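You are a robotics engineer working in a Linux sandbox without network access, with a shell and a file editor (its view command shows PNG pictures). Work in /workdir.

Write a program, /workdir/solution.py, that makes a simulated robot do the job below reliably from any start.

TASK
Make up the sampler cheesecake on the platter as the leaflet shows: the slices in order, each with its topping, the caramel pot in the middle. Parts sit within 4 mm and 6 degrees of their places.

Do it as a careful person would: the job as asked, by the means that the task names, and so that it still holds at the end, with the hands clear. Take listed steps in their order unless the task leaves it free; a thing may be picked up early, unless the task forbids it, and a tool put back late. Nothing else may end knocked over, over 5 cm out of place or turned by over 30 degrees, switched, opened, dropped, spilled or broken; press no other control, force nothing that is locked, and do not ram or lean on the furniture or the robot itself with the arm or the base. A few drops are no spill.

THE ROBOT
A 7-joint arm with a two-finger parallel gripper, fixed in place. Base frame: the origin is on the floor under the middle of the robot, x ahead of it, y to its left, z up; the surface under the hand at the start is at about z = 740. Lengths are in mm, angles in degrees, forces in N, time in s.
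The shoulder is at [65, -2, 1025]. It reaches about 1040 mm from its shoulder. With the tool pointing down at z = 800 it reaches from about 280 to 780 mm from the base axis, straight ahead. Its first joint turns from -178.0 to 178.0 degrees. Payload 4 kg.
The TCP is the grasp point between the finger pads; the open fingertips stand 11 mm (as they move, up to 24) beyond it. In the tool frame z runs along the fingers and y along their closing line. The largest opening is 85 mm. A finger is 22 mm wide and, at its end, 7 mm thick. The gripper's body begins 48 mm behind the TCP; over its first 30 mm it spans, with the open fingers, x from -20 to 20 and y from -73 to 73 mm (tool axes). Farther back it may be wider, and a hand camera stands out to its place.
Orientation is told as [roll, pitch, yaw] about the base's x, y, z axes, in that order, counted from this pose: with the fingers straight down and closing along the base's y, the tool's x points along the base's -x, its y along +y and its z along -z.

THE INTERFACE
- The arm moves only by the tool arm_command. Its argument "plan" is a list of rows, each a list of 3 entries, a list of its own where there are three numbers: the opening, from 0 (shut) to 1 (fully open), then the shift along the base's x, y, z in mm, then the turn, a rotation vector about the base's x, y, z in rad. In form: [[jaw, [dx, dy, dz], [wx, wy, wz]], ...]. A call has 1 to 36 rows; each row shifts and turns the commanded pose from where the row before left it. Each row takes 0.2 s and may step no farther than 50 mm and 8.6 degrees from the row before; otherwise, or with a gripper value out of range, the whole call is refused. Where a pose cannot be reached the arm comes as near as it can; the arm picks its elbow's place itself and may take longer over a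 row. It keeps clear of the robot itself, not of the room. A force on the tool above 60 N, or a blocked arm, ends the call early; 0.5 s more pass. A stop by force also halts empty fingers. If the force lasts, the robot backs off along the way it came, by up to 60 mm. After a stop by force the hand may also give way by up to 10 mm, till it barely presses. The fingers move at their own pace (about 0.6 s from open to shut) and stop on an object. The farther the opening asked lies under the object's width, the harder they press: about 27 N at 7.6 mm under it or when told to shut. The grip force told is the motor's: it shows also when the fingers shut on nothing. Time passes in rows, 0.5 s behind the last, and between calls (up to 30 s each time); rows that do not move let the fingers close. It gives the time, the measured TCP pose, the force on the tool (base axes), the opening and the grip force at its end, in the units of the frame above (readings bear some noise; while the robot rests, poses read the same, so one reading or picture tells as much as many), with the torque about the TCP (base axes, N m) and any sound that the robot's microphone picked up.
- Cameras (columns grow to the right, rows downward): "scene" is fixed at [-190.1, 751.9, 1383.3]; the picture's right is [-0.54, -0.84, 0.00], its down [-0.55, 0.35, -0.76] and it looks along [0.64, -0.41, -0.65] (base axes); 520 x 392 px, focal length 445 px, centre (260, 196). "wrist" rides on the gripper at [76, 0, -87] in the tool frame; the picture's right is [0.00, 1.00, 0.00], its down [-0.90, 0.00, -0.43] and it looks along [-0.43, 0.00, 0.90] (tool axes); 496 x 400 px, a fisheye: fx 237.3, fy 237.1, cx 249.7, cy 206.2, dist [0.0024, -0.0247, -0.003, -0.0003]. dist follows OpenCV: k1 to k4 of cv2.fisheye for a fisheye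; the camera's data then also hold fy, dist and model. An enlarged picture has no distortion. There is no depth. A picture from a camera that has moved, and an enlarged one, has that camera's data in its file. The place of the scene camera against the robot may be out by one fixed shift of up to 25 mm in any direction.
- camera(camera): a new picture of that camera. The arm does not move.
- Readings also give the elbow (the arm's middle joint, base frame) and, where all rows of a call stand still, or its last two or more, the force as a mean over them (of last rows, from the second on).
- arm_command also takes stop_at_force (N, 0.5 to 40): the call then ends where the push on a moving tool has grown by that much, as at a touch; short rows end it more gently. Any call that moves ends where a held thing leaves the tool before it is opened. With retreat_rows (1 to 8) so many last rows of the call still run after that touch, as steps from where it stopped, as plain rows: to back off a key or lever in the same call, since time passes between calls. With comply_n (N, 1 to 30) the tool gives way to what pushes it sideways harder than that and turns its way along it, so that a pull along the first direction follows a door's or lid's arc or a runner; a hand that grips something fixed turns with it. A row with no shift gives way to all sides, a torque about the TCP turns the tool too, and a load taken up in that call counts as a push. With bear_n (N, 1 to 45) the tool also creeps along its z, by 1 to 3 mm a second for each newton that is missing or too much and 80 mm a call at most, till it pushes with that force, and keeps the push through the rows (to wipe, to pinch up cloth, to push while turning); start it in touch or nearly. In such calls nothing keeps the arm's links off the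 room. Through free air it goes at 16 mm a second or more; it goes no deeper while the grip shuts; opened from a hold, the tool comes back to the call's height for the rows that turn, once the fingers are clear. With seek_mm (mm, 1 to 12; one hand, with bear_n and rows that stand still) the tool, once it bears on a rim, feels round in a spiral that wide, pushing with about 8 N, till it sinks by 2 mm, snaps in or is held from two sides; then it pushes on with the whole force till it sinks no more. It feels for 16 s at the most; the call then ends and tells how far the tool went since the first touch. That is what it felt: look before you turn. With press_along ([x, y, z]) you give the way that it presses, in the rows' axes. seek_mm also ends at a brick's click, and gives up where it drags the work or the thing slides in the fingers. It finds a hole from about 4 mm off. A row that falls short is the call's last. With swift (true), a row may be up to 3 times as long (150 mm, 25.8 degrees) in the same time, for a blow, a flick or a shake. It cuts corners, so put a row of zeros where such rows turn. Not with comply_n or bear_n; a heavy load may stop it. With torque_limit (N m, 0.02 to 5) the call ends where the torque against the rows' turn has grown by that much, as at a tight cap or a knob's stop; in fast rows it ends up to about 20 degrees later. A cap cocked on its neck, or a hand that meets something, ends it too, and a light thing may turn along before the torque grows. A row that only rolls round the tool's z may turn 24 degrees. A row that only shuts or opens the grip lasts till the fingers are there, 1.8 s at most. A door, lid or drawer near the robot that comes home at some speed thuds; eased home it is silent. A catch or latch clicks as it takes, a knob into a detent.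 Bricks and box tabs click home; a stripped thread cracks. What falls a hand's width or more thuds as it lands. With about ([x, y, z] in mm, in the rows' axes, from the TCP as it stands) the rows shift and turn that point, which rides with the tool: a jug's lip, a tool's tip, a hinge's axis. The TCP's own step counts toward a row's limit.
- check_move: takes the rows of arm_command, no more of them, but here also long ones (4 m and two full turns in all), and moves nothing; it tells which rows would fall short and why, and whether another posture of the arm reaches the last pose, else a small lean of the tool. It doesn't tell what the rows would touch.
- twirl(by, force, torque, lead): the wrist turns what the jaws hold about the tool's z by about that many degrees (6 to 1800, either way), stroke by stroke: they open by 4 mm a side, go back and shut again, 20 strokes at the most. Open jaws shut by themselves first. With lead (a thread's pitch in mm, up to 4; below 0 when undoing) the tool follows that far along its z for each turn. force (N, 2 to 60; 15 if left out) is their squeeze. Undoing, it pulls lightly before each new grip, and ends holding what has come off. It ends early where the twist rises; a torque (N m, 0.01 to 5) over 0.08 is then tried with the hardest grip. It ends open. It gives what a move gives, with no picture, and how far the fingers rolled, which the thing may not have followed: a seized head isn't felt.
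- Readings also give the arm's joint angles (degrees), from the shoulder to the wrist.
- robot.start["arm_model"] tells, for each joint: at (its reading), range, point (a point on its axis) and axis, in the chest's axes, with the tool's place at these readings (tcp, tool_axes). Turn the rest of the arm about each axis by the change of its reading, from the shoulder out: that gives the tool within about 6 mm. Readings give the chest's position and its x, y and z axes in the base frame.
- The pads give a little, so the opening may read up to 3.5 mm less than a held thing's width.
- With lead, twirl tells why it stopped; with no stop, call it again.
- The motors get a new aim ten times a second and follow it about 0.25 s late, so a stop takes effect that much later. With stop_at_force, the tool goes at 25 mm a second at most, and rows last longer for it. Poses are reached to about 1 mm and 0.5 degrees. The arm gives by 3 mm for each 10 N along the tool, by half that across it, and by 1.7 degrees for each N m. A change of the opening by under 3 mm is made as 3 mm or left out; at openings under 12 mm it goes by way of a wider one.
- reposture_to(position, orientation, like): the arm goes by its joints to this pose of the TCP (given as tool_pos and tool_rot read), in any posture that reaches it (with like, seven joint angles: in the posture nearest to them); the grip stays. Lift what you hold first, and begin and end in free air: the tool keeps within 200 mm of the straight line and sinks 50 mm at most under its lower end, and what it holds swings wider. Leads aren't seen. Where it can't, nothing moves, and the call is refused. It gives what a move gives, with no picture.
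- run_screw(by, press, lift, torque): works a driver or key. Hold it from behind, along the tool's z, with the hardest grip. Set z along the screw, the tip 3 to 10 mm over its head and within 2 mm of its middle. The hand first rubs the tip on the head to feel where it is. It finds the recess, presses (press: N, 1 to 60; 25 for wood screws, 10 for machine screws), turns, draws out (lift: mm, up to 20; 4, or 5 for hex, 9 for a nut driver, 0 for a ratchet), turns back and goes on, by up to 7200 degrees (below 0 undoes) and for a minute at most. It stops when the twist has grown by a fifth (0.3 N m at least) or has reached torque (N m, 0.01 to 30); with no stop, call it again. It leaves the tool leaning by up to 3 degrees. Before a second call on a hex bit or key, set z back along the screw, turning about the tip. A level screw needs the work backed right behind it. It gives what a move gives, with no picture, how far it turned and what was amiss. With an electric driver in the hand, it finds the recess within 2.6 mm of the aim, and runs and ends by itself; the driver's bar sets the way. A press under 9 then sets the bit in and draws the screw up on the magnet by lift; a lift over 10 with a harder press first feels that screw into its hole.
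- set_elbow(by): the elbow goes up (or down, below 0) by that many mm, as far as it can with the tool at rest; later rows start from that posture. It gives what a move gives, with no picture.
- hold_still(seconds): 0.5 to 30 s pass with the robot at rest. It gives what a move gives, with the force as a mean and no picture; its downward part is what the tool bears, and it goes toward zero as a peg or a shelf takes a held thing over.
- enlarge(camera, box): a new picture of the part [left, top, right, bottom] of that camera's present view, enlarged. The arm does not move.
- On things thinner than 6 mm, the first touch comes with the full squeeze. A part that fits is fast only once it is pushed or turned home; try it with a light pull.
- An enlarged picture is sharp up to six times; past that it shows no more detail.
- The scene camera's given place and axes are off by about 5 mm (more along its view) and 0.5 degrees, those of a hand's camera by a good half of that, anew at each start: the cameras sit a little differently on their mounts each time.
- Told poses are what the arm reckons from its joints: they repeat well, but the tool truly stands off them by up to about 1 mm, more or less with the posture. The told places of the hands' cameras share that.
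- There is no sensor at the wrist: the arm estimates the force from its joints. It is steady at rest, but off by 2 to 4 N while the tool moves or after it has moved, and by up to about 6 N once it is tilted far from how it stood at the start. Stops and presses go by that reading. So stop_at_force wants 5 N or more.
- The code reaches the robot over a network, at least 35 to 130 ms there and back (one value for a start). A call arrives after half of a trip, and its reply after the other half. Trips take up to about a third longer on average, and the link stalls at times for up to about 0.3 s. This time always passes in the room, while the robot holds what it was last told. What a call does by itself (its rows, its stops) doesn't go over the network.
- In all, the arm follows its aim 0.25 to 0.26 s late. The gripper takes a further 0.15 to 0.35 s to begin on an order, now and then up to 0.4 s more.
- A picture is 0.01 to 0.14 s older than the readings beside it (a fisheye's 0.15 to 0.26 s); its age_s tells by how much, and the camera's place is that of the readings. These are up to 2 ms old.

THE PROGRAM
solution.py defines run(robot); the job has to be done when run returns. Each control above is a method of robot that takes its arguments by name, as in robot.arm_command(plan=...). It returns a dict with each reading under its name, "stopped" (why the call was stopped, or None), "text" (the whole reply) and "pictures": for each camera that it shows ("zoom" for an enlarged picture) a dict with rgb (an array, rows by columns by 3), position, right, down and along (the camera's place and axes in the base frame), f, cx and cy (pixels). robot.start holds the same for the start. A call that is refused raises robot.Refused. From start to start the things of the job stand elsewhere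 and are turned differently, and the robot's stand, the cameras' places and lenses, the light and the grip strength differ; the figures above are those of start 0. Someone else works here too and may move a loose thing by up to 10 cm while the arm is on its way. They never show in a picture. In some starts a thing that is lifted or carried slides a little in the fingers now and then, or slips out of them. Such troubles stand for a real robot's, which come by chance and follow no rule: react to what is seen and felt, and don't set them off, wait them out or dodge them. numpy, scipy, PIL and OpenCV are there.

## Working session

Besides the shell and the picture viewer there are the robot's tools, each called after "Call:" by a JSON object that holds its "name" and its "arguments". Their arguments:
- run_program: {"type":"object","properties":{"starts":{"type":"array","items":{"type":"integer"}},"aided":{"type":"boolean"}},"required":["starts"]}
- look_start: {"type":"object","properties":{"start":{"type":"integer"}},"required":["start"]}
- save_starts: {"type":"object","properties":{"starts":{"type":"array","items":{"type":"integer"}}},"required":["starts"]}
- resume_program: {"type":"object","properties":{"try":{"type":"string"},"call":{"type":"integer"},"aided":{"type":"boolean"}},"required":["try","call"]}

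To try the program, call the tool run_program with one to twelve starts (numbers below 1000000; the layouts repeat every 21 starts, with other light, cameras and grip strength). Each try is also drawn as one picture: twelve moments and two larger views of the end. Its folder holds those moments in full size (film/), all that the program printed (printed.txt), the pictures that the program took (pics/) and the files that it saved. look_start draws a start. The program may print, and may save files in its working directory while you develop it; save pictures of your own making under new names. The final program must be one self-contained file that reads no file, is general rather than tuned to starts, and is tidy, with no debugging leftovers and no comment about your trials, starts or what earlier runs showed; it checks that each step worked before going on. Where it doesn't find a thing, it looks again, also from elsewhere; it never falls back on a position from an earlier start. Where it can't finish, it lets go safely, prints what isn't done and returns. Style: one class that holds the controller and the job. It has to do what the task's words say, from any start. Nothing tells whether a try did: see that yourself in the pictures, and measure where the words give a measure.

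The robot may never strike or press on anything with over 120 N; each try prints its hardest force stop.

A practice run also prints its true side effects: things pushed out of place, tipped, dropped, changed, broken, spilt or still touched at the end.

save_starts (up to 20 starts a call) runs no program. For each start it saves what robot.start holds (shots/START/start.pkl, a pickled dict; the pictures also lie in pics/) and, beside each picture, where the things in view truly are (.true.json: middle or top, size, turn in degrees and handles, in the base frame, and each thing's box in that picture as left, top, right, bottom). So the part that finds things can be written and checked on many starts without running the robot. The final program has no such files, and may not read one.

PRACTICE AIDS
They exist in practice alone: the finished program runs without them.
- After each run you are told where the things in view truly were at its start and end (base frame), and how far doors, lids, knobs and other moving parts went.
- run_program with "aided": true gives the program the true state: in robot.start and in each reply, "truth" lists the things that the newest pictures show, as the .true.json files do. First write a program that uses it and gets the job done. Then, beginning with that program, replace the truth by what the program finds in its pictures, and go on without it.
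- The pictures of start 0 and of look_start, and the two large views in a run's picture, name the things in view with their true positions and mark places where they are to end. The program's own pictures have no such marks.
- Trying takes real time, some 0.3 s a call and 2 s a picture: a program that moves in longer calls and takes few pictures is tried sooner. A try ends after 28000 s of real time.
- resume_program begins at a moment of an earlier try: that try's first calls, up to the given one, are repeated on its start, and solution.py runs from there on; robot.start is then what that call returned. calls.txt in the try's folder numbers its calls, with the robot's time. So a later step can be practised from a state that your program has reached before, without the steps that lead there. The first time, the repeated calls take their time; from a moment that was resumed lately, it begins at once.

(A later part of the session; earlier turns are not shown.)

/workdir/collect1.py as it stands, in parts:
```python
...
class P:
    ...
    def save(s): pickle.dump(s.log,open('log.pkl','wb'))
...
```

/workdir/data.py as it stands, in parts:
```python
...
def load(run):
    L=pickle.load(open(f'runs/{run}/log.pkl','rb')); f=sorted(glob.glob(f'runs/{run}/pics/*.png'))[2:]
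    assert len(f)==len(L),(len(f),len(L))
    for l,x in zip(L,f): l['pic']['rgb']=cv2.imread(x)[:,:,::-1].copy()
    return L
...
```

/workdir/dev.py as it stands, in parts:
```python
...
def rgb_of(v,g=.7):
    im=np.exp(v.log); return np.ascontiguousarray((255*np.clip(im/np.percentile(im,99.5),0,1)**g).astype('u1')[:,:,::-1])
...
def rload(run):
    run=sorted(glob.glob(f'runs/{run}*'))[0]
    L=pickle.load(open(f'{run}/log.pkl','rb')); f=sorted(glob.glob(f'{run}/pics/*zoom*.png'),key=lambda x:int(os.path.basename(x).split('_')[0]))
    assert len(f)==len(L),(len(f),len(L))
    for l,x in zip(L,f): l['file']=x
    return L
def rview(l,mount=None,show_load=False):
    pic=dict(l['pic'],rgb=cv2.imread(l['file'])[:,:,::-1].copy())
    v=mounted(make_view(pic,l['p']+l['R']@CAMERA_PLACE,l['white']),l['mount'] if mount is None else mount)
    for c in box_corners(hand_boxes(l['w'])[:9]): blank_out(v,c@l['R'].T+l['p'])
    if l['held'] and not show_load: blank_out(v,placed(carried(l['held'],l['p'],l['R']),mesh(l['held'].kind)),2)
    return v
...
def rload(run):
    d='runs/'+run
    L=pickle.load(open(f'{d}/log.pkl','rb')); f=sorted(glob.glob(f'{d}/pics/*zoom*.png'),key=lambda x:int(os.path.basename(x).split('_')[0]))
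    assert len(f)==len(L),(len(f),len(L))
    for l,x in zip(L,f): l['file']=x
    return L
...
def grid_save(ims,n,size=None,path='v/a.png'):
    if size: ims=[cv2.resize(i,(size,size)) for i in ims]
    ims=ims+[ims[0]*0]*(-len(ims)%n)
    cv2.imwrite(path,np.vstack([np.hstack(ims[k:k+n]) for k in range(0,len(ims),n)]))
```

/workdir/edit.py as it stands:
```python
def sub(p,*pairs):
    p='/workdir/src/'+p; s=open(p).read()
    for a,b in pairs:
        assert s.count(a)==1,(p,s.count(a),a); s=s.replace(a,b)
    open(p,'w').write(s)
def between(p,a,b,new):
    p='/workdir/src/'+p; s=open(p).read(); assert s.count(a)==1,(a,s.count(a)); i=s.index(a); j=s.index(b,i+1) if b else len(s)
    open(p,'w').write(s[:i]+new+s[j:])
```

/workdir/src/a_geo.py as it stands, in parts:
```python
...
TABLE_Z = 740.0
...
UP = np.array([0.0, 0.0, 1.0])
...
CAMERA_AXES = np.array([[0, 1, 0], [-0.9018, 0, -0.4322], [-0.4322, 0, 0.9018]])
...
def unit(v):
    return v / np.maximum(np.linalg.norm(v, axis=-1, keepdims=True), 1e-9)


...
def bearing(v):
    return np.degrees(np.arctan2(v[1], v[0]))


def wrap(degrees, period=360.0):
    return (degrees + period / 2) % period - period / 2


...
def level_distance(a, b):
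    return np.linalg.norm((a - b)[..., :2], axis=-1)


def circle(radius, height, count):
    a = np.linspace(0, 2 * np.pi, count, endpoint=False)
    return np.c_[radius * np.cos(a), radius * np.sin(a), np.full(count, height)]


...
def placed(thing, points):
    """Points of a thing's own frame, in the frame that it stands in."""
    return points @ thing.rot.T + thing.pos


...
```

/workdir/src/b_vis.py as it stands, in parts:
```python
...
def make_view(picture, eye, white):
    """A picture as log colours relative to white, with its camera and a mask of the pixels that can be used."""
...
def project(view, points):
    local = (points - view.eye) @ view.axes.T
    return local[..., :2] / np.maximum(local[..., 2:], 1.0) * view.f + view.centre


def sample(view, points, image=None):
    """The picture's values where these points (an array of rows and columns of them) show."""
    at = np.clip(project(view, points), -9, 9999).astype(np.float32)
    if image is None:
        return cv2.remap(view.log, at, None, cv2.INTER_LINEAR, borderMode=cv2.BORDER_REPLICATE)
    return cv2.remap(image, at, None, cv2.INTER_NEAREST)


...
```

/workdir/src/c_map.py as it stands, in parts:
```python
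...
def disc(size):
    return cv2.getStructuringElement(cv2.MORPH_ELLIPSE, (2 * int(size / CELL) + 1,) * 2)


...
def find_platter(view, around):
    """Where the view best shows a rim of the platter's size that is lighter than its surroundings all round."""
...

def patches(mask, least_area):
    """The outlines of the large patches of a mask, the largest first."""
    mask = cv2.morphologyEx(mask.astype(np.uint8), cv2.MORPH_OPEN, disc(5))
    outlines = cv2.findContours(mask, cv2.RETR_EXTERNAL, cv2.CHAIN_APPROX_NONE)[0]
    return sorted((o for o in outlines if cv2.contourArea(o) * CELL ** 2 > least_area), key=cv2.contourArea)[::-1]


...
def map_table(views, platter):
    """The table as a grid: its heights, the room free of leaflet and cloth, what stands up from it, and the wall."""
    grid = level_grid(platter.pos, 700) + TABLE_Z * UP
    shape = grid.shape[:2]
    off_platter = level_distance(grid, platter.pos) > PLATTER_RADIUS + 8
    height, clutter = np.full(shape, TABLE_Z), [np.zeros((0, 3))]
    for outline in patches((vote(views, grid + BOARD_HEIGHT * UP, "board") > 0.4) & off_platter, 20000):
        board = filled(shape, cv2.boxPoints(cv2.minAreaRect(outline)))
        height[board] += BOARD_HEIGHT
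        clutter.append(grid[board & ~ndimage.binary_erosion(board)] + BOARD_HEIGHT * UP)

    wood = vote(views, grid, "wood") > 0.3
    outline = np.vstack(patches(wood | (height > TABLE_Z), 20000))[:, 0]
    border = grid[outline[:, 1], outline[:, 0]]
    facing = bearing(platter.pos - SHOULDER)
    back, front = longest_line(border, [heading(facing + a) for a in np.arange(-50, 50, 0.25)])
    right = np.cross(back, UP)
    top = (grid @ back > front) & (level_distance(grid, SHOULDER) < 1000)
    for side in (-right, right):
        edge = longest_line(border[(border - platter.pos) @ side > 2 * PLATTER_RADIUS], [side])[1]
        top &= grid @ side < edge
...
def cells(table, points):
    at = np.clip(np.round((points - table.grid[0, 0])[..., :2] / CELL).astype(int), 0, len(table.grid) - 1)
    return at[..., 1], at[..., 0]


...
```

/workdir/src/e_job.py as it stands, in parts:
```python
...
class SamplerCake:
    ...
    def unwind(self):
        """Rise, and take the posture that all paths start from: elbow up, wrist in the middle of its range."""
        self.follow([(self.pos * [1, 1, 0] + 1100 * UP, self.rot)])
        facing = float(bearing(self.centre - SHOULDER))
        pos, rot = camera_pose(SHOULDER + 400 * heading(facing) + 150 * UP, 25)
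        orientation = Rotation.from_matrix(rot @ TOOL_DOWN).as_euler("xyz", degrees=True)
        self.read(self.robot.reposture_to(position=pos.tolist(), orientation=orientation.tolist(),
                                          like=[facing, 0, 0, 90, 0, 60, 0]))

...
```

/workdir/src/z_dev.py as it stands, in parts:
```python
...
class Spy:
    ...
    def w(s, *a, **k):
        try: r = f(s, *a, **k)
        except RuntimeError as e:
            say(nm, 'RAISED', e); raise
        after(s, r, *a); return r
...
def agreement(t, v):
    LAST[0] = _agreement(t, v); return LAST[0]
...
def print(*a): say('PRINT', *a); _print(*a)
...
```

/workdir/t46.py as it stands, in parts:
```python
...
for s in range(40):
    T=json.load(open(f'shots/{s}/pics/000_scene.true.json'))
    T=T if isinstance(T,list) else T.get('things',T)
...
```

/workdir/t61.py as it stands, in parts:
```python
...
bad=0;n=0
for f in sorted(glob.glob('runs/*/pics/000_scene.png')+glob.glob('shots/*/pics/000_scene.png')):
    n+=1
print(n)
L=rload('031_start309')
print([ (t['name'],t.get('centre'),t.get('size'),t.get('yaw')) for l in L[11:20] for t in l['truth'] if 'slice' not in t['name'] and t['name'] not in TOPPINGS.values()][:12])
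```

View /workdir/runs/030_start302/film.png

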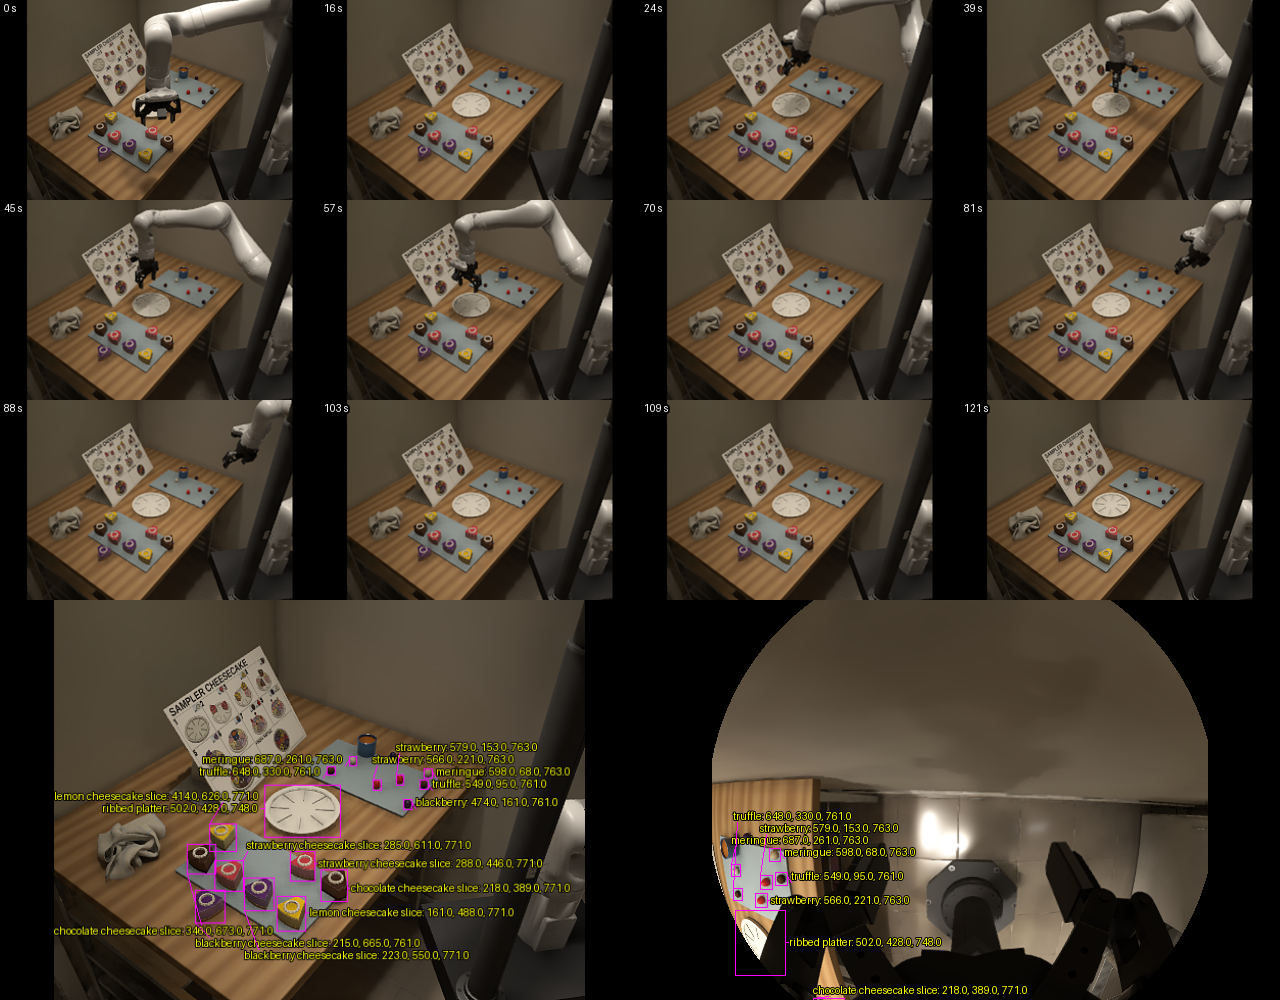

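```bash
cd /workdir && cat > t62.py <<'E'
from tm import *
import json,re
L=rload('031_start309'); l=L[0]; print({k:v for k,v in l['pic'].items()}, cv2.imread(l['file']).shape)
rel=np.array([l['pic'][k] for k in ('right','down','along')])@l['R']@CAMERA_AXES.T; F=l['pic']['f']; H,W=cv2.imread(l['file']).shape[:2]
def pic(f):
    j=json.load(open(f[:-4]+'.json')); j['rgb']=cv2.imread(f)[:,:,::-1].copy(); return j
def zoom(j):
    A=np.array([j[k] for k in ('right','down','along')]); v,u=np.indices((H,W)); d=unit(np.stack([(u+.5-l['pic']['cx'])/F,(v+.5-l['pic']['cy'])/F,u*0+1.],-1))@rel
    th=np.arccos(d[...,2]); k=j['dist']; r=th*(1+k[0]*th**2+k[1]*th**4+k[2]*th**6+k[3]*th**8); m=(unit(d[...,:2])*r[...,None]*j['f']+[j['cx']-.5,j['cy']-.5]).astype('f4')
    B=rel@A; return dict(rgb=cv2.remap(j['rgb'],m,None,cv2.INTER_LINEAR),f=F,cx=l['pic']['cx'],cy=l['pic']['cy'],right=B[0],down=B[1],along=B[2],position=j['position'])
true={}
for s in range(21):
    T=json.load(open(f'shots/{s}/pics/000_scene.true.json')); T=T if isinstance(T,list) else T.get('things',T)
    T2=json.load(open(f'shots/{s}/pics/000_wrist.true.json')); T2=T2 if isinstance(T2,list) else T2.get('things',T2)
    true[s]=np.array([t for t in T+T2 if 'platter' in t['name']][0]['centre'],float)
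seen=set();rows=[]
for f in sorted(glob.glob('runs/*/pics/000_scene.png')+glob.glob('shots/*/pics/000_scene.png')):
    s=int(re.search(r'(?:start|shots/)(\d+)',f)[1])
    if s in seen: continue
    seen.add(s); row=[s]
    for j in (pic(f),zoom(pic(f.replace('scene','wrist')))):
        v=make_view(j,j['position'],np.zeros(3)); p=find_platter(v,v.eye+v.axes[2]*(740-v.eye[2])/v.axes[2,2]); row+=[level_distance(p.pos,true[s%21]),agreement(p,[v])]
    rows.append(row)
R=np.array(rows); print(len(R)); print(R[(R[:,1]>60)|(R[:,3]>60)]); print(np.percentile(R,[0,5,50,95,100],axis=0))
E
python3 t62.py
```

```text
{'position': array([ 443.9,  463.9, 1150.2]), 'right': array([ 0.77, -0.64, -0.  ]), 'down': array([-0.64, -0.77,  0.01]), 'along': array([-0., -0., -1.]), 'f': 295.9, 'cx': 247.0, 'cy': 286.4, 'age_s': 0.202} (496, 496, 3)
78
[[  5.    15.46   0.5  313.73   0.21]
 [ 11.    18.56   0.61 469.03   0.2 ]
 [  4.     8.15   0.48 261.34   0.15]
 [ 14.     5.48   0.47 474.68   0.17]
 [ 17.     7.87   0.71 243.93   0.09]
 [ 20.    25.23   0.66 248.87   0.11]
 [105.     5.96   0.5  202.13   0.11]
 [107.    16.12   0.54 231.1    0.09]
 [110.    12.86   0.51 499.95   0.2 ]
 [204.    18.56   0.56 425.13   0.17]
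 [209.    12.67   0.61 287.13   0.18]
 [301.     4.72   0.53 236.9    0.14]
 [302.   451.91   0.18   4.35   0.4 ]
 [ 25.     6.63   0.58 256.79   0.11]
 [ 36.    15.3    0.5  479.78   0.22]]
[[  0.     1.11   0.18   0.22   0.09]
 [  3.85   5.36   0.37   1.33   0.11]
 [ 38.5   15.55   0.55   4.62   0.35]
 [307.15  30.94   0.67 431.72   0.58]
 [311.   451.91   0.77 499.95   0.62]]/workdir/t62.py:9: RuntimeWarning: invalid value encountered in arccos
  th=np.arccos(d[...,2]); k=j['dist']; r=th*(1+k[0]*th**2+k[1]*th**4+k[2]*th**6+k[3]*th**8); m=(unit(d[...,:2])*r[...,None]*j['f']+[j['cx']-.5,j['cy']-.5]).astype('f4')
```

```bash
cd /workdir && cat > t63.py <<'E'
from tm import *
import re
def allsurveys(pref=('022','023','024','025','027','028','029','031'),first=False):
    for d in sorted(glob.glob('runs/0*')):
        run=d[5:]
        if run[:3] not in pref or not os.path.exists(d+'/log.pkl') or run=='031_start302': continue
        try: L=rload(run)
        except AssertionError: continue
        idx=[i for i,l in enumerate(L) if l['tag'].endswith('survey')]
        groups=np.split(idx,np.where(np.diff(idx)>1)[0]+1)
        for k,s in enumerate([g for g in groups if len(g)==9][:1 if first else 4]): yield run,k,L,s
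if __name__=='__main__':
    for run,k,L,s in allsurveys(first=True):
        views=[rview(L[i]) for i in s]; P=L[s[0]]['platter']; T=map_table(views,P)
        R=[np.sort(cv2.minAreaRect(o)[1])*2 for o in cv2.findContours((T.height>740).astype('u1'),0,1)[0]]
        a=T.grid[T.room>0]@T.right; b=T.grid[T.room>0]@np.cross(UP,T.right)
        print(run[:3],run[9:],np.round(R).astype(int).ravel(),f'{bearing(T.right):.1f} w{T.wall-a.min():.0f} fr{b.min():.0f}',end=' | ')
E
python3 t63.py
```

```text
022 0 [195 334 192 334] -44.8 w984 fr362 | 022 1 [199 337 198 334] -45.0 w981 fr366 | 022 13 [196 335 195 334] -45.1 w985 fr414 | 022 16 [195 337 195 334] -44.9 w984 fr313 | 022 3 [196 330 196 332] -89.9 w983 fr314 | 022 7 [201 338 202 337] -45.0 w988 fr365 | 023 10 [196 333 197 334] -45.3 w985 fr363 | 023 11 [197 335 198 337] -44.9 w981 fr363 | 023 12 [197 335 195 337] -44.8 w983 fr364 | 023 22 [198 338 197 337] -45.0 w985 fr365 | 023 24 [200 336 198 334] -90.2 w979 fr316 | 023 34 [195 334 198 334] -45.1 w985 fr412 | 023 37 [199 338 199 335] -45.5 w983 fr312 | 023 7 [200 337 202 337] -45.2 w987 fr364 | 024 2 [197 335 199 335] -44.9 w982 fr313 | 024 22 [197 336 195 334] -45.0 w983 fr365 | 024 24 [200 339 198 334] -89.9 w981 fr315 | 024 37 [198 332 197 335] -45.0 w983 fr313 | 024 5 [195 335 201 335] -44.9 w985 fr413 | 024 6 [201 338 200 338] -44.8 w983 fr415 | 024 8 [195 334 197 332] -44.9 w985 fr363 | 024 9 [194 332 197 336] -44.9 w985 fr362 | 025 14 [198 331 195 334] -45.0 w986 fr412 | 025 15 [198 336 194 335] -44.9 w985 fr414 | 025 17 [198 336 199 337] -45.0 w983 fr365 | 025 18 [198 335 199 335] -44.9 w985 fr362 | 025 19 [197 337 198 337] -44.9 w985 fr363 | 025 20 [197 335 198 337] -44.9 w985 fr313 | 025 26 [197 337 199 335] -45.1 w984 fr415 | 025 28 [198 337 199 335] -45.1 w981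 fr362 | 027 105 [200 338 201 337] -45.0 w985 fr364 | 027 106 [200 336 199 335] -45.0 w983 fr366 | 027 107 [195 337 198 334] -44.7 w986 fr312 | 027 108 [198 335 196 334] -89.9 w983 fr313 | 027 109 [198 334 197 335] -45.0 w985 fr313 | 027 110 [198 335 199 334] -45.1 w985 fr416 | 027 111 [200 338 202 337] -45.0 w985 fr416 | 027 113 [197 335 197 335] -45.0 w983 fr365 | 027 114 [195 331 198 336] -45.0 w985 fr363 | 027 115 [195 334 197 337] -45.0 w983 fr364 | 027 116 [198 337 197 332] -44.9 w983 fr365 | 028 112 [199 337 202 335] -45.0 w982 fr363 | 028 114 [195 334 197 337] -44.9 w986 fr362 | 028 118 [197 335 198 335] -45.2 w986 fr414 | 028 120 [198 337 197 335] -44.8 w985 fr414 | 029 201 [198 334 198 334] -45.0 w982 fr364 | 029 202 [195 334 199 335] -45.1 w983 fr414 | 029 203 [197 335 197 335] -45.1 w982 fr412 | 029 204 [198 335 195 334] -44.8 w984 fr414 | 029 205 [198 337 199 332] -45.0 w985 fr314 | 029 206 [198 337 201 335] -45.0 w982 fr364 | 029 207 [197 334 199 335] -45.3 w984 fr362 | 029 208 [195 331 197 335] -45.2 w984 fr362 | 029 209 [197 334 199 337] -44.8 w982 fr312 | 029 210 [195 334 195 334] -45.0 w982 fr364 | 029 211 [199 337 197 337] -45.0 w985 fr366 | 029 212 [192 331 198 331] -45.0 w986 fr314 | 031 301 [200 338 204 335] -45.0 w983 fr364 | 031 305 [197 334 197 335] -44.9 w984 fr365 | 031 309 [192 266 192 331] -45.1 w817 fr415 | 
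```

```bash
cd /workdir && python3 - <<'E'
from edit import *
sub('c_map.py',
('''def patches(mask, least_area):
    """The outlines of the large patches of a mask, the largest first."""
    mask = cv2.morphologyEx(mask.astype(np.uint8), cv2.MORPH_OPEN, disc(5))
''','''def patches(mask, least_area, gap=0.0):
    """The outlines of the large patches of a mask, the largest first; a gap up to this wide doesn't part a patch."""
    mask = cv2.morphologyEx(mask.astype(np.uint8), cv2.MORPH_OPEN, disc(5))
    mask = cv2.morphologyEx(mask, cv2.MORPH_CLOSE, disc(gap / 2))
'''),
('''"board") > 0.4) & off_platter, 20000):''','''"board") > 0.4) & off_platter, 20000, 60):'''),
('''patches(wood | (height > TABLE_Z), 20000))''','''patches(wood | (height > TABLE_Z), 20000, 100))'''))
E
cat > t64.py <<'E'
from t63 import *
rows=[]
for run,k,L,s in allsurveys():
    views=[rview(L[i]) for i in s]; P=L[s[0]]['platter']; T=map_table(views,P)
    R=np.array([np.sort(cv2.minAreaRect(o)[1])*2 for o in cv2.findContours((T.height>740).astype('u1'),0,1)[0]])
    a=T.grid[T.room>0]@T.right; b=T.grid[T.room>0]@np.cross(UP,T.right)
    row=[len(R),*R.min(0),*R.max(0),wrap(bearing(T.right),45),T.wall-a.min(),wrap(b.min()-13,50)]; rows.append(row)
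    if len(R)!=2 or abs(R-[198,335]).max()>8 or abs(row[6]-984)>8 or abs(row[7])>6: print(run,k,np.round(row))
print(len(rows)); print(np.percentile(rows,[0,50,100],axis=0))
E
python3 t64.py
cat > t65.py <<'E'
from t63 import *
L=rload('031_start309'); ims=[]
for i in list(range(11,20))+[102,103,104,110]:
    v=rview(L[i]); p=np.array([[[579,90,753.]]])
    if not sample(v,p,v.clear)[0,0]: continue
    c=sample(v,p)[0,0]; w=sample(v,p+[25,25,-13])[0,0]; print(i,'meringue',np.round([c[0]-c[1],c[2]-c[1],c[1]],2),'wood',np.round([w[0]-w[1],w[2]-w[1],w[1]],2))
    u=project(v,p)[0,0]; ims.append(cv2.getRectSubPix(rgb_of(v),(60,60),tuple(map(float,u))))
grid_save(ims,len(ims),180)
E
python3 t65.py
```

```text
022_start3 0 [   2.  196.  332.  196.  332.    0. 1181.   -1.]
022_start3 1 [   2.  194.  332.  196.  332.    0. 1181.    1.]
022_start3 2 [   2.  194.  332.  198.  334.    0. 1181.    1.]
022_start3 3 [   2.  196.  332.  198.  333.    0. 1181.    0.]
11 meringue [ 0.12 -0.24 -0.8 ] wood [ 0.23 -0.32 -0.84]
12 meringue [ 0.11 -0.24 -0.49] wood [ 0.25 -0.37 -0.75]
13 meringue [ 0.11 -0.24 -0.41] wood [ 0.23 -0.39 -0.72]
19 meringue [ 0.11 -0.24 -0.64] wood [ 0.24 -0.38 -0.94]
102 meringue [ 0.11 -0.23 -0.67] wood [ 0.23 -0.35 -0.87]
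103 meringue [ 0.11 -0.24 -0.35] wood [ 0.23 -0.38 -0.65]
104 meringue [ 0.11 -0.24 -0.33] wood [ 0.22 -0.34 -0.65]Traceback (most recent call last):
  File "/workdir/t64.py", line 4, in <module>
    views=[rview(L[i]) for i in s]; P=L[s[0]]['platter']; T=map_table(views,P)
                                                            ~~~~~~~~~^^^^^^^^^
  File "/workdir/src/c_map.py", line 178, in map_table
    free = rooms == np.bincount(rooms[~blocked]).argmax()
                    ~~~~~~~~~~~~~~~~~~~~~~~~~~~~~~~~~~~^^
ValueError: attempt to get argmax of an empty sequence
```

View /workdir/v/a.png

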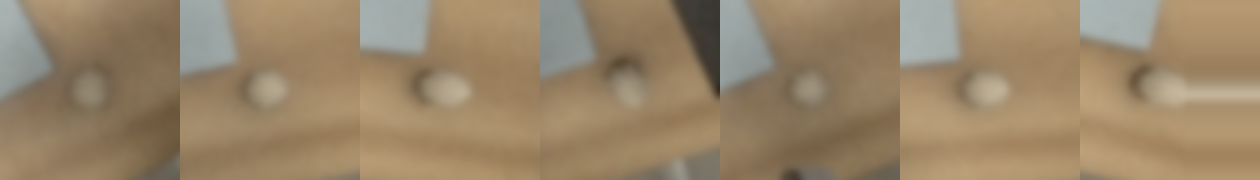

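```bash
cd /workdir && python3 - <<'E'
from edit import *
sub('c_map.py',('''patches(wood | (height > TABLE_Z), 20000, 100))''','''patches(wood | (height > TABLE_Z), 20000))'''))
E
python3 t64.py &
cat > t66.py <<'E'
from t63 import *
rows=[]
for run,k,L,s in allsurveys(first=True):
    views=[rview(L[i]) for i in s]; P=L[s[0]]['platter']; T=map_table(views,P)
    M={tuple(t['centre']) for i in s for t in L[i]['truth'] if t['name']=='meringue'}
    def tints(pts):
        c=np.vstack([sample(v,pts[None])[0][sample(v,pts[None],v.clear)[0]>0] for v in views]); return np.median(np.c_[c[:,0]-c[:,1],c[:,2]-c[:,1]],0)
    wood=tints(T.grid[(T.room>20)&(T.height==740)&(level_distance(T.grid,P.pos)>110)][::37]); board=tints(T.grid[T.height>740][::17]+10*UP)
    for m in M:
        m=np.array(m); pts=m+np.vstack([circle(4,2,6),[[0,0,2]]])
        ring=m+circle(20,-12,24)
        rows.append([int(run[9:]),T.height[cells(T,m)]>740,*tints(pts),*tints(ring),*wood,*board])
R=np.array(rows); np.save('mer.npy',R)
for b in (0,1):
    r=R[R[:,1]==b]; print('board' if b else 'wood',len(r)); print(np.percentile(r[:,2:],[0,5,50,95,100],axis=0))
    print(' minus table wood',np.percentile(r[:,2:4]-r[:,6:8],[0,5,50,95,100],axis=0).T)
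    print(' minus ring',np.percentile(r[:,2:4]-r[:,4:6],[0,5,50,95,100],axis=0).T)
    print(' minus board',np.percentile(r[:,2:4]-r[:,8:10],[0,5,50,95,100],axis=0).T)
print(R[R[:,0]==309])
E
python3 t66.py; wait
```

```text
wood 52
[[ 0.06 -0.24  0.04 -0.39  0.23 -0.38 -0.1  -0.  ]
 [ 0.06 -0.2   0.21 -0.38  0.23 -0.37 -0.09  0.02]
 [ 0.1  -0.16  0.23 -0.31  0.24 -0.34 -0.08  0.04]
 [ 0.12 -0.12  0.25 -0.26  0.26 -0.32 -0.06  0.06]
 [ 0.13 -0.1   0.26 -0.12  0.26 -0.32 -0.06  0.07]]
 minus table wood [[-0.18 -0.18 -0.14 -0.12 -0.12]
 [ 0.14  0.15  0.17  0.23  0.23]]
 minus ring [[-0.17 -0.16 -0.13 -0.11  0.07]
 [-0.1   0.11  0.14  0.19  0.22]]
 minus board [[ 0.14  0.14  0.18  0.2   0.2 ]
 [-0.24 -0.23 -0.21 -0.16 -0.16]]
board 68
[[ 0.04 -0.2  -0.1  -0.08  0.22 -0.38 -0.1  -0.  ]
 [ 0.04 -0.18 -0.1  -0.03  0.23 -0.37 -0.09  0.02]
 [ 0.06 -0.12 -0.08  0.04  0.24 -0.34 -0.08  0.04]
 [ 0.1  -0.09 -0.01  0.06  0.26 -0.32 -0.07  0.06]
 [ 0.11 -0.09  0.06  0.07  0.26 -0.32 -0.06  0.07]]
 minus table wood [[-0.2  -0.19 -0.18 -0.14 -0.13]
 [ 0.16  0.16  0.23  0.24  0.24]]
 minus ring [[ 0.04  0.11  0.14  0.17  0.18]
 [-0.21 -0.2  -0.15 -0.14 -0.09]]
 minus board [[ 0.12  0.13  0.14  0.18  0.19]
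 [-0.23 -0.22 -0.16 -0.15 -0.14]]
[[309.     1.     0.06  -0.15  -0.08   0.     0.24  -0.38  -0.09  -0.  ]
 [309.     0.     0.11  -0.24   0.24  -0.39   0.24  -0.38  -0.09  -0.  ]]
031_start309 0 [  2. 192. 274. 192. 331.  -0. 817.   2.]
031_start309 1 [  2. 192. 293. 194. 331.  -0. 828.   3.]
031_start309 2 [  2. 192. 288. 194. 332.  -0. 818.   2.]
031_start309 3 [  2. 192. 297. 195. 331.  -0. 820.   2.]
137
[[  2.   192.32 274.36 192.33 330.93  -0.48 816.65  -2.17]
 [  2.   196.58 334.   198.02 336.58   0.02 984.21   0.72]
 [  2.   200.99 338.   203.65 339.11   0.29 989.13   4.06]]
```

```bash
cd /workdir && cat > t67.py <<'E'
from t63 import *
M=np.load('mer.npy'); rows=[]; k0=0
def tn(c): return np.array([c[0]-c[1],c[2]-c[1],c[1]])
for run,k,L,s in allsurveys(first=True):
    P=L[s[0]]['platter']; W=L[s[0]]['white']
    cal=[l for l in L[:s[0]] if 'calibrate_camera' in l['tag']][-11:]
    views=[rview(dict(l,white=W),L[s[0]]['mount']) for l in cal]; out=[]
    for r in (106,114):
        ring=placed(P,circle(r,0,100))[None]
        c=np.vstack([sample(v,ring)[0][sample(v,ring,v.clear)[0]>0] for v in views]); out+=list(tn(np.median(c,0)))
    m=M[M[:,0]==int(run[9:])][0]; rows.append([m[0],*m[6:10],*out])
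R=np.array(rows); np.set_printoptions(precision=3)
print('median',np.median(R,0)); print('std',R.std(0))
for nm,ref in (('none',0*R[:,1:3]),('tablewood',R[:,1:3]),('r106',R[:,5:7]),('r114',R[:,8:10])):
    print(nm,'wood',(R[:,1:3]-ref).std(0),np.ptp(R[:,1:3]-ref,axis=0),'board',(R[:,3:5]-ref).std(0),np.ptp(R[:,3:5]-ref,axis=0))
print(R[-1])
E
python3 t67.py
```

```text
median [71.     0.241 -0.341 -0.082  0.042  0.214 -0.277 -0.641  0.234 -0.309 -0.675]
std [89.271  0.008  0.015  0.009  0.016  0.01   0.015  0.054  0.009  0.016  0.064]
none wood [0.008 0.015] [0.031 0.062] board [0.009 0.016] [0.04  0.066]
tablewood wood [0. 0.] [0. 0.] board [0.003 0.006] [0.015 0.028]
r106 wood [0.007 0.008] [0.037 0.037] board [0.007 0.008] [0.037 0.043]
r114 wood [0.005 0.007] [0.022 0.031] board [0.005 0.007] [0.02  0.032]
[309.      0.241  -0.379  -0.086  -0.      0.209  -0.308  -0.491   0.227  -0.35   -0.522]
```

```bash
cd /workdir && python3 - <<'E'
import glob,re,numpy as np,collections
D=collections.defaultdict(list); low=[]
for f in sorted(glob.glob('runs/02[3-9]*/events.txt')+glob.glob('runs/031*/events.txt')):
    for e in open(f):
        m=re.search(r'\] inspect (.+?) \[(.+?)\] (None|tilt (\d+) z ([\d.]+)) ([\d.]+)',e)
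        if not m: continue
        k=m[1].split()[-1]; a=float(m[6])
        D[k,m[3]=='None'].append(a)
        if m[3]!='None' and a<0.62: low.append(f[5:-11]+' '+e[e.index('inspect')+8:].strip()[:110])
        m=None
for k in sorted(D): print(k,len(D[k]),np.percentile(D[k],[0,1,5,50,95,100]).round(2))
print('\n'.join(low))
D=collections.defaultdict(list)
for f in sorted(glob.glob('runs/02[3-9]*/events.txt')+glob.glob('runs/031*/events.txt')):
    for e in open(f):
        m=re.search(r'\]    (SEATED|confirm) ([a-z ]+?) .*a=([\d.]+)',e)
        if m: D[m[1],'slice' if 'slice' in e else m[2]].append(float(m[3]))
for k in sorted(D): print(k,len(D[k]),np.percentile(D[k],[0,1,5,50,95,100]).round(2))
E
```

```text
('blackberry', False) 234 [0.29 0.45 0.66 0.76 0.81 0.85]
('meringue', False) 196 [0.3  0.5  0.64 0.76 0.81 0.86]
('meringue', True) 19 [0.19 0.23 0.37 0.42 0.46 0.49]
('pot', False) 64 [0.31 0.59 0.75 0.79 0.82 0.83]
('slice', False) 518 [0.26 0.47 0.68 0.74 0.79 0.82]
('slice', True) 68 [0.14 0.15 0.19 0.32 0.44 0.5 ]
('strawberry', False) 181 [0.28 0.33 0.62 0.78 0.83 0.86]
('truffle', False) 200 [0.25 0.55 0.58 0.75 0.82 0.91]
023_start22 blackberry [397.9 575.3 752.6] tilt 0 z 750.0 0.55 d=[-0.2  0.1  0.5] tilt 0/0
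023_start22 blackberry [513.2 423.7 787.8] tilt 161 z 783.8 0.55 d=[-0.2 -0.8 -3.3] tilt 161/0
023_start22 blackberry [512.8 419.8 788.8] tilt 0 z 787.8 0.50 d=[ 0.  -0.4  0.3] tilt 0/0
023_start22 blackberry [513.  420.2 789.1] tilt 0 z 787.8 0.52 d=[-0.  -0.2  0.3] tilt 0/0
023_start22 blackberry [512.9 420.1 789. ] tilt 0 z 787.8 0.61 d=[-0.2 -0.4  0.3] tilt 0/0
023_start22 blackberry [512.9 420.2 789. ] tilt 0 z 787.8 0.53 d=[-0.2 -0.3  0.3] tilt 0/0
023_start37 lemon slice [387.  524.3 748.9] tilt 0 z 750.0 0.39 d=[ 0.  -2.6 -0.3] tilt 0/0 dyaw -0.6
023_start37 lemon slice [145.  408.4 752.2] tilt 0 z 750.0 0.41 d=[-0.2 -1.5 -0.3] tilt 0/0 dyaw -0.5
023_start37 caramel pot [706.  106.8 747.9] tilt 0 z 750.0 0.31 no truth
023_start37 meringue [607.3 159.2 749.3] tilt 0 z 750.0 0.30 d=[-1.  -1.2  0. ] tilt 0/0
023_start37 truffle [648.5 276.6 749.9] tilt 0 z 750.0 0.25 d=[-0.7 -2.3 -0.4] tilt 0/0
023_start37 blackberry [536.8 -10.7 739.3] tilt 54 z 737.7 0.42 d=[ 0.3 -0.2 -0.2] tilt 54/0
023_start37 strawberry [710.5 196.6 749.4] tilt 0 z 750.0 0.28 d=[-1.2 -3.3  0.5] tilt 0/0
023_start37 strawberry [684.4  28.  739.1] tilt 108 z 740.0 0.33 d=[-1.3 -0.6 -0.4] tilt 108/105
023_start37 blackberry [677.8 -19.3 739. ] tilt 0 z 740.0 0.29 d=[139.8  -7.3   0.5] tilt 0/0
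023_start37 strawberry [683.6  29.1 739. ] tilt 107 z 740.0 0.34 d=[-1.8 -1.4 -0.5] tilt 107/105
023_start37 strawberry slice [264.  561.2 751.9] tilt 179 z 743.6 0.33 d=[-1.  -1.9 -6.4] tilt 179/0 dyaw -0.4
023_start37 strawberry slice [352.9 415.5 749.9] tilt 0 z 750.0 0.47 d=[ 0.  -1.2 -0.3] tilt 0/0 dyaw -0.9
023_start37 blackberry slice [223.6 476.1 751.6] tilt 0 z 750.0 0.30 d=[-0.3 -2.7 -0.4] tilt 0/0 dyaw -1.8
023_start37 blackberry [535.8 -11.5 738.9] tilt 0 z 740.0 0.31 d=[-2.1 -0.6  0.5] tilt 0/0
023_start37 meringue [602.7 157.4 749. ] tilt 0 z 750.0 0.31 d=[-0.8 -1.   0. ] tilt 0/0
023_start37 strawberry [683.6  28.5 739.3] tilt 108 z 740.0 0.33 d=[-1.8 -1.5 -0.4] tilt 108/105
023_start37 strawberry slice [203.  642.8 782. ] tilt 0 z 740.0 0.26 d=[ 1.5 -2.8 -0.4] tilt 0/0 dyaw -0.1
023_start37 strawberry slice [500.8 280.1 752. ] tilt 175 z 745.8 0.48 d=[ 1.  -1.9 -5.7] tilt 175/0 dyaw 0.2
023_start37 lemon slice [517.9 319.5 752. ] tilt 180 z 746.2 0.50 d=[-1.2 -0.9 -6. ] tilt 180/0 dyaw -0.9
023_start37 strawberry [681.8  26.9 738.5] tilt 108 z 740.0 0.34 d=[-1.4 -1.1 -0.4] tilt 108/105
024_start2 truffle [488.3 271.5 787.8] tilt 0 z 787.8 0.56 d=[-0.1 -0.3 -0.6] tilt 0/0
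024_start22 truffle [554.5 402.9 787.8] tilt 96 z 787.8 0.61 d=[ 0.2 -1.2 -0.7] tilt 96/0
024_start24 truffle [ 511.  -105.3  787.8] tilt 0 z 787.8 0.59 d=[ 0.6 -0.2 -0.6] tilt 0/0
024_start37 truffle [505.  362.5 787.8] tilt 0 z 787.8 0.58 d=[-0.3 -0.3 -0.6] tilt 0/0
024_start6 truffle [605.7 466.2 787.8] tilt 0 z 787.8 0.60 d=[ 0.7  0.  -0.6] tilt 0/0
024_start6 truffle [527.1 374.2 787.8] tilt 0 z 787.8 0.60 d=[ 0.2  0.  -0.6] tilt 0/0
024_start9 truffle [505.1 444.  787.8] tilt 0 z 787.8 0.60 d=[-0.2  0.  -0.6] tilt 0/0
024_start9 truffle [420.7 357.6 787.8] tilt 0 z 787.8 0.58 d=[-0.4  0.  -0.6] tilt 0/0
024_start9 strawberry [419.9 444.8 787.8] tilt 0 z 787.8 0.60 d=[-0.2 -0.1  0.3] tilt 0/0
025_start14 truffle [528.  436.2 787.8] tilt 0 z 787.8 0.57 d=[-0.5  0.1 -0.6] tilt 0/0
025_start14 truffle [440.9 353.5 787.8] tilt 0 z 787.8 0.56 d=[ 0.  -0.1 -0.6] tilt 0/0
025_start17 truffle [567.9 343.9 787.8] tilt 0 z 787.8 0.59 d=[-0.1 -0.1 -0.6] tilt 0/0
025_start17 truffle [469.3 274.7 787.8] tilt 0 z 787.8 0.57 d=[-0.4 -0.2 -0.6] tilt 0/0
025_start18 truffle [545.7 341.3 787.8] tilt 0 z 787.8 0.58 d=[-0.4  1.2 -0.6] tilt 0/0
025_start18 truffle [453.3 264.5 787.8] tilt 0 z 787.8 0.59 d=[-0.5  0.6 -0.6] tilt 0/0
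025_start19 truffle [583.  351.  787.8] tilt 0 z 787.8 0.60 d=[-0.3 -0.2 -0.6] tilt 0/0
025_start20 truffle [542.4 327.5 787.8] tilt 0 z 787.8 0.61 d=[ 0.6 -0.5 -0.6] tilt 0/0
025_start28 truffle [430.2 294.5 787.8] tilt 0 z 787.8 0.58 d=[-1.8 -0.4 -0.6] tilt 0/0
027_start105 truffle [425.1 338.4 787.8] tilt 0 z 787.8 0.54 d=[ 0.4  0.8 -0.6] tilt 0/0
027_start106 truffle [556.3 402.6 787.8] tilt 94 z 787.8 0.58 d=[ 1.4 -0.3 -0.7] tilt 94/0
027_start106 truffle [463.4 324.8 787.8] tilt 0 z 787.8 0.61 d=[ 0.2 -0.  -0.6] tilt 0/0
027_start107 truffle [488.5 271.  787.8] tilt 0 z 787.8 0.60 d=[ 0.5  0.  -0.6] tilt 0/0
027_start107 strawberry [491.6 356.6 787.8] tilt 0 z 787.8 0.61 d=[ 0.6 -0.   0.3] tilt 0/0
027_start109 truffle [424.3 350.8 787.8] tilt 0 z 787.8 0.55 d=[ 0.1 -0.3 -0.6] tilt 0/0
027_start110 truffle [667.8 437.6 787.8] tilt 0 z 787.8 0.60 d=[ 0.6  0.5 -0.6] tilt 0/0
027_start114 truffle [421.3 357.5 787.8] tilt 0 z 787.8 0.60 d=[-0.5 -0.3 -0.6] tilt 0/0
027_start115 truffle [504.5 265.1 787.8] tilt 0 z 787.8 0.56 d=[-0.1  0.9 -0.6] tilt 0/0
027_start116 truffle [571.  455.3 787.8] tilt 0 z 787.8 0.61 d=[ 0.1  0.5 -0.5] tilt 0/0
027_start116 truffle [486.9 369.1 787.8] tilt 0 z 787.8 0.61 d=[-0.1 -0.3 -0.6] tilt 0/0
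028_start112 truffle [432.3 294.1 787.8] tilt 0 z 787.8 0.59 d=[ 0.8  0.1 -0.6] tilt 0/0
028_start114 truffle [421.2 358.  787.8] tilt 0 z 787.8 0.59 d=[ 0.4 -0.9 -0.6] tilt 0/0
028_start114 strawberry [420.9 443.3 787.8] tilt 0 z 787.8 0.60 d=[-0.2 -0.8  0.3] tilt 0/0
028_start118 truffle [461.6 381.2 787.8] tilt 0 z 787.8 0.57 d=[ 1.1  0.5 -0.6] tilt 0/0
028_start120 truffle [527.7 527.7 787.8] tilt 92 z 787.8 0.59 d=[ 0.8 -1.2 -0.7] tilt 92/0
028_start120 truffle [439.7 444.8 787.8] tilt 0 z 787.8 0.56 d=[-0.2 -0.  -0.6] tilt 0/0
031_start309 meringue [389.3 863.1 740.7] tilt 117 z 750.0 0.52 d=[-303.3  595.7   -4.1] tilt 117/0
031_start309 meringue [778.2 545.  740.7] tilt 100 z 750.0 0.51 d=[ 87.9 287.9  -3.1] tilt 100/0
031_start309 meringue [390.8 863.4 740.4] tilt 119 z 750.0 0.52 d=[-303.3  595.6   -4.2] tilt 119/0
('SEATED', 'blackberry') 217 [0.51 0.53 0.62 0.7  0.76 0.83]
('SEATED', 'caramel') 126 [0.62 0.68 0.7  0.75 0.84 0.86]
('SEATED', 'meringue') 211 [0.5  0.5  0.52 0.6  0.7  0.85]
('SEATED', 'slice') 1248 [0.59 0.6  0.63 0.72 0.8  0.84]
('SEATED', 'strawberry') 243 [0.52 0.56 0.6  0.7  0.8  0.84]
('SEATED', 'truffle') 242 [0.53 0.61 0.64 0.72 0.86 0.91]
('confirm', 'blackberry') 284 [0.42 0.48 0.57 0.7  0.83 0.85]
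('confirm', 'caramel') 114 [0.59 0.61 0.63 0.69 0.78 0.8 ]
('confirm', 'meringue') 227 [0.6  0.63 0.69 0.8  0.88 0.9 ]
('confirm', 'platter') 474 [0.5  0.64 0.7  0.79 0.85 0.89]
('confirm', 'slice') 1375 [0.45 0.55 0.59 0.7  0.77 0.85]
('confirm', 'strawberry') 216 [0.64 0.65 0.68 0.76 0.81 0.84]
('confirm', 'truffle') 256 [0.7  0.75 0.78 0.89 0.93 0.94]
```

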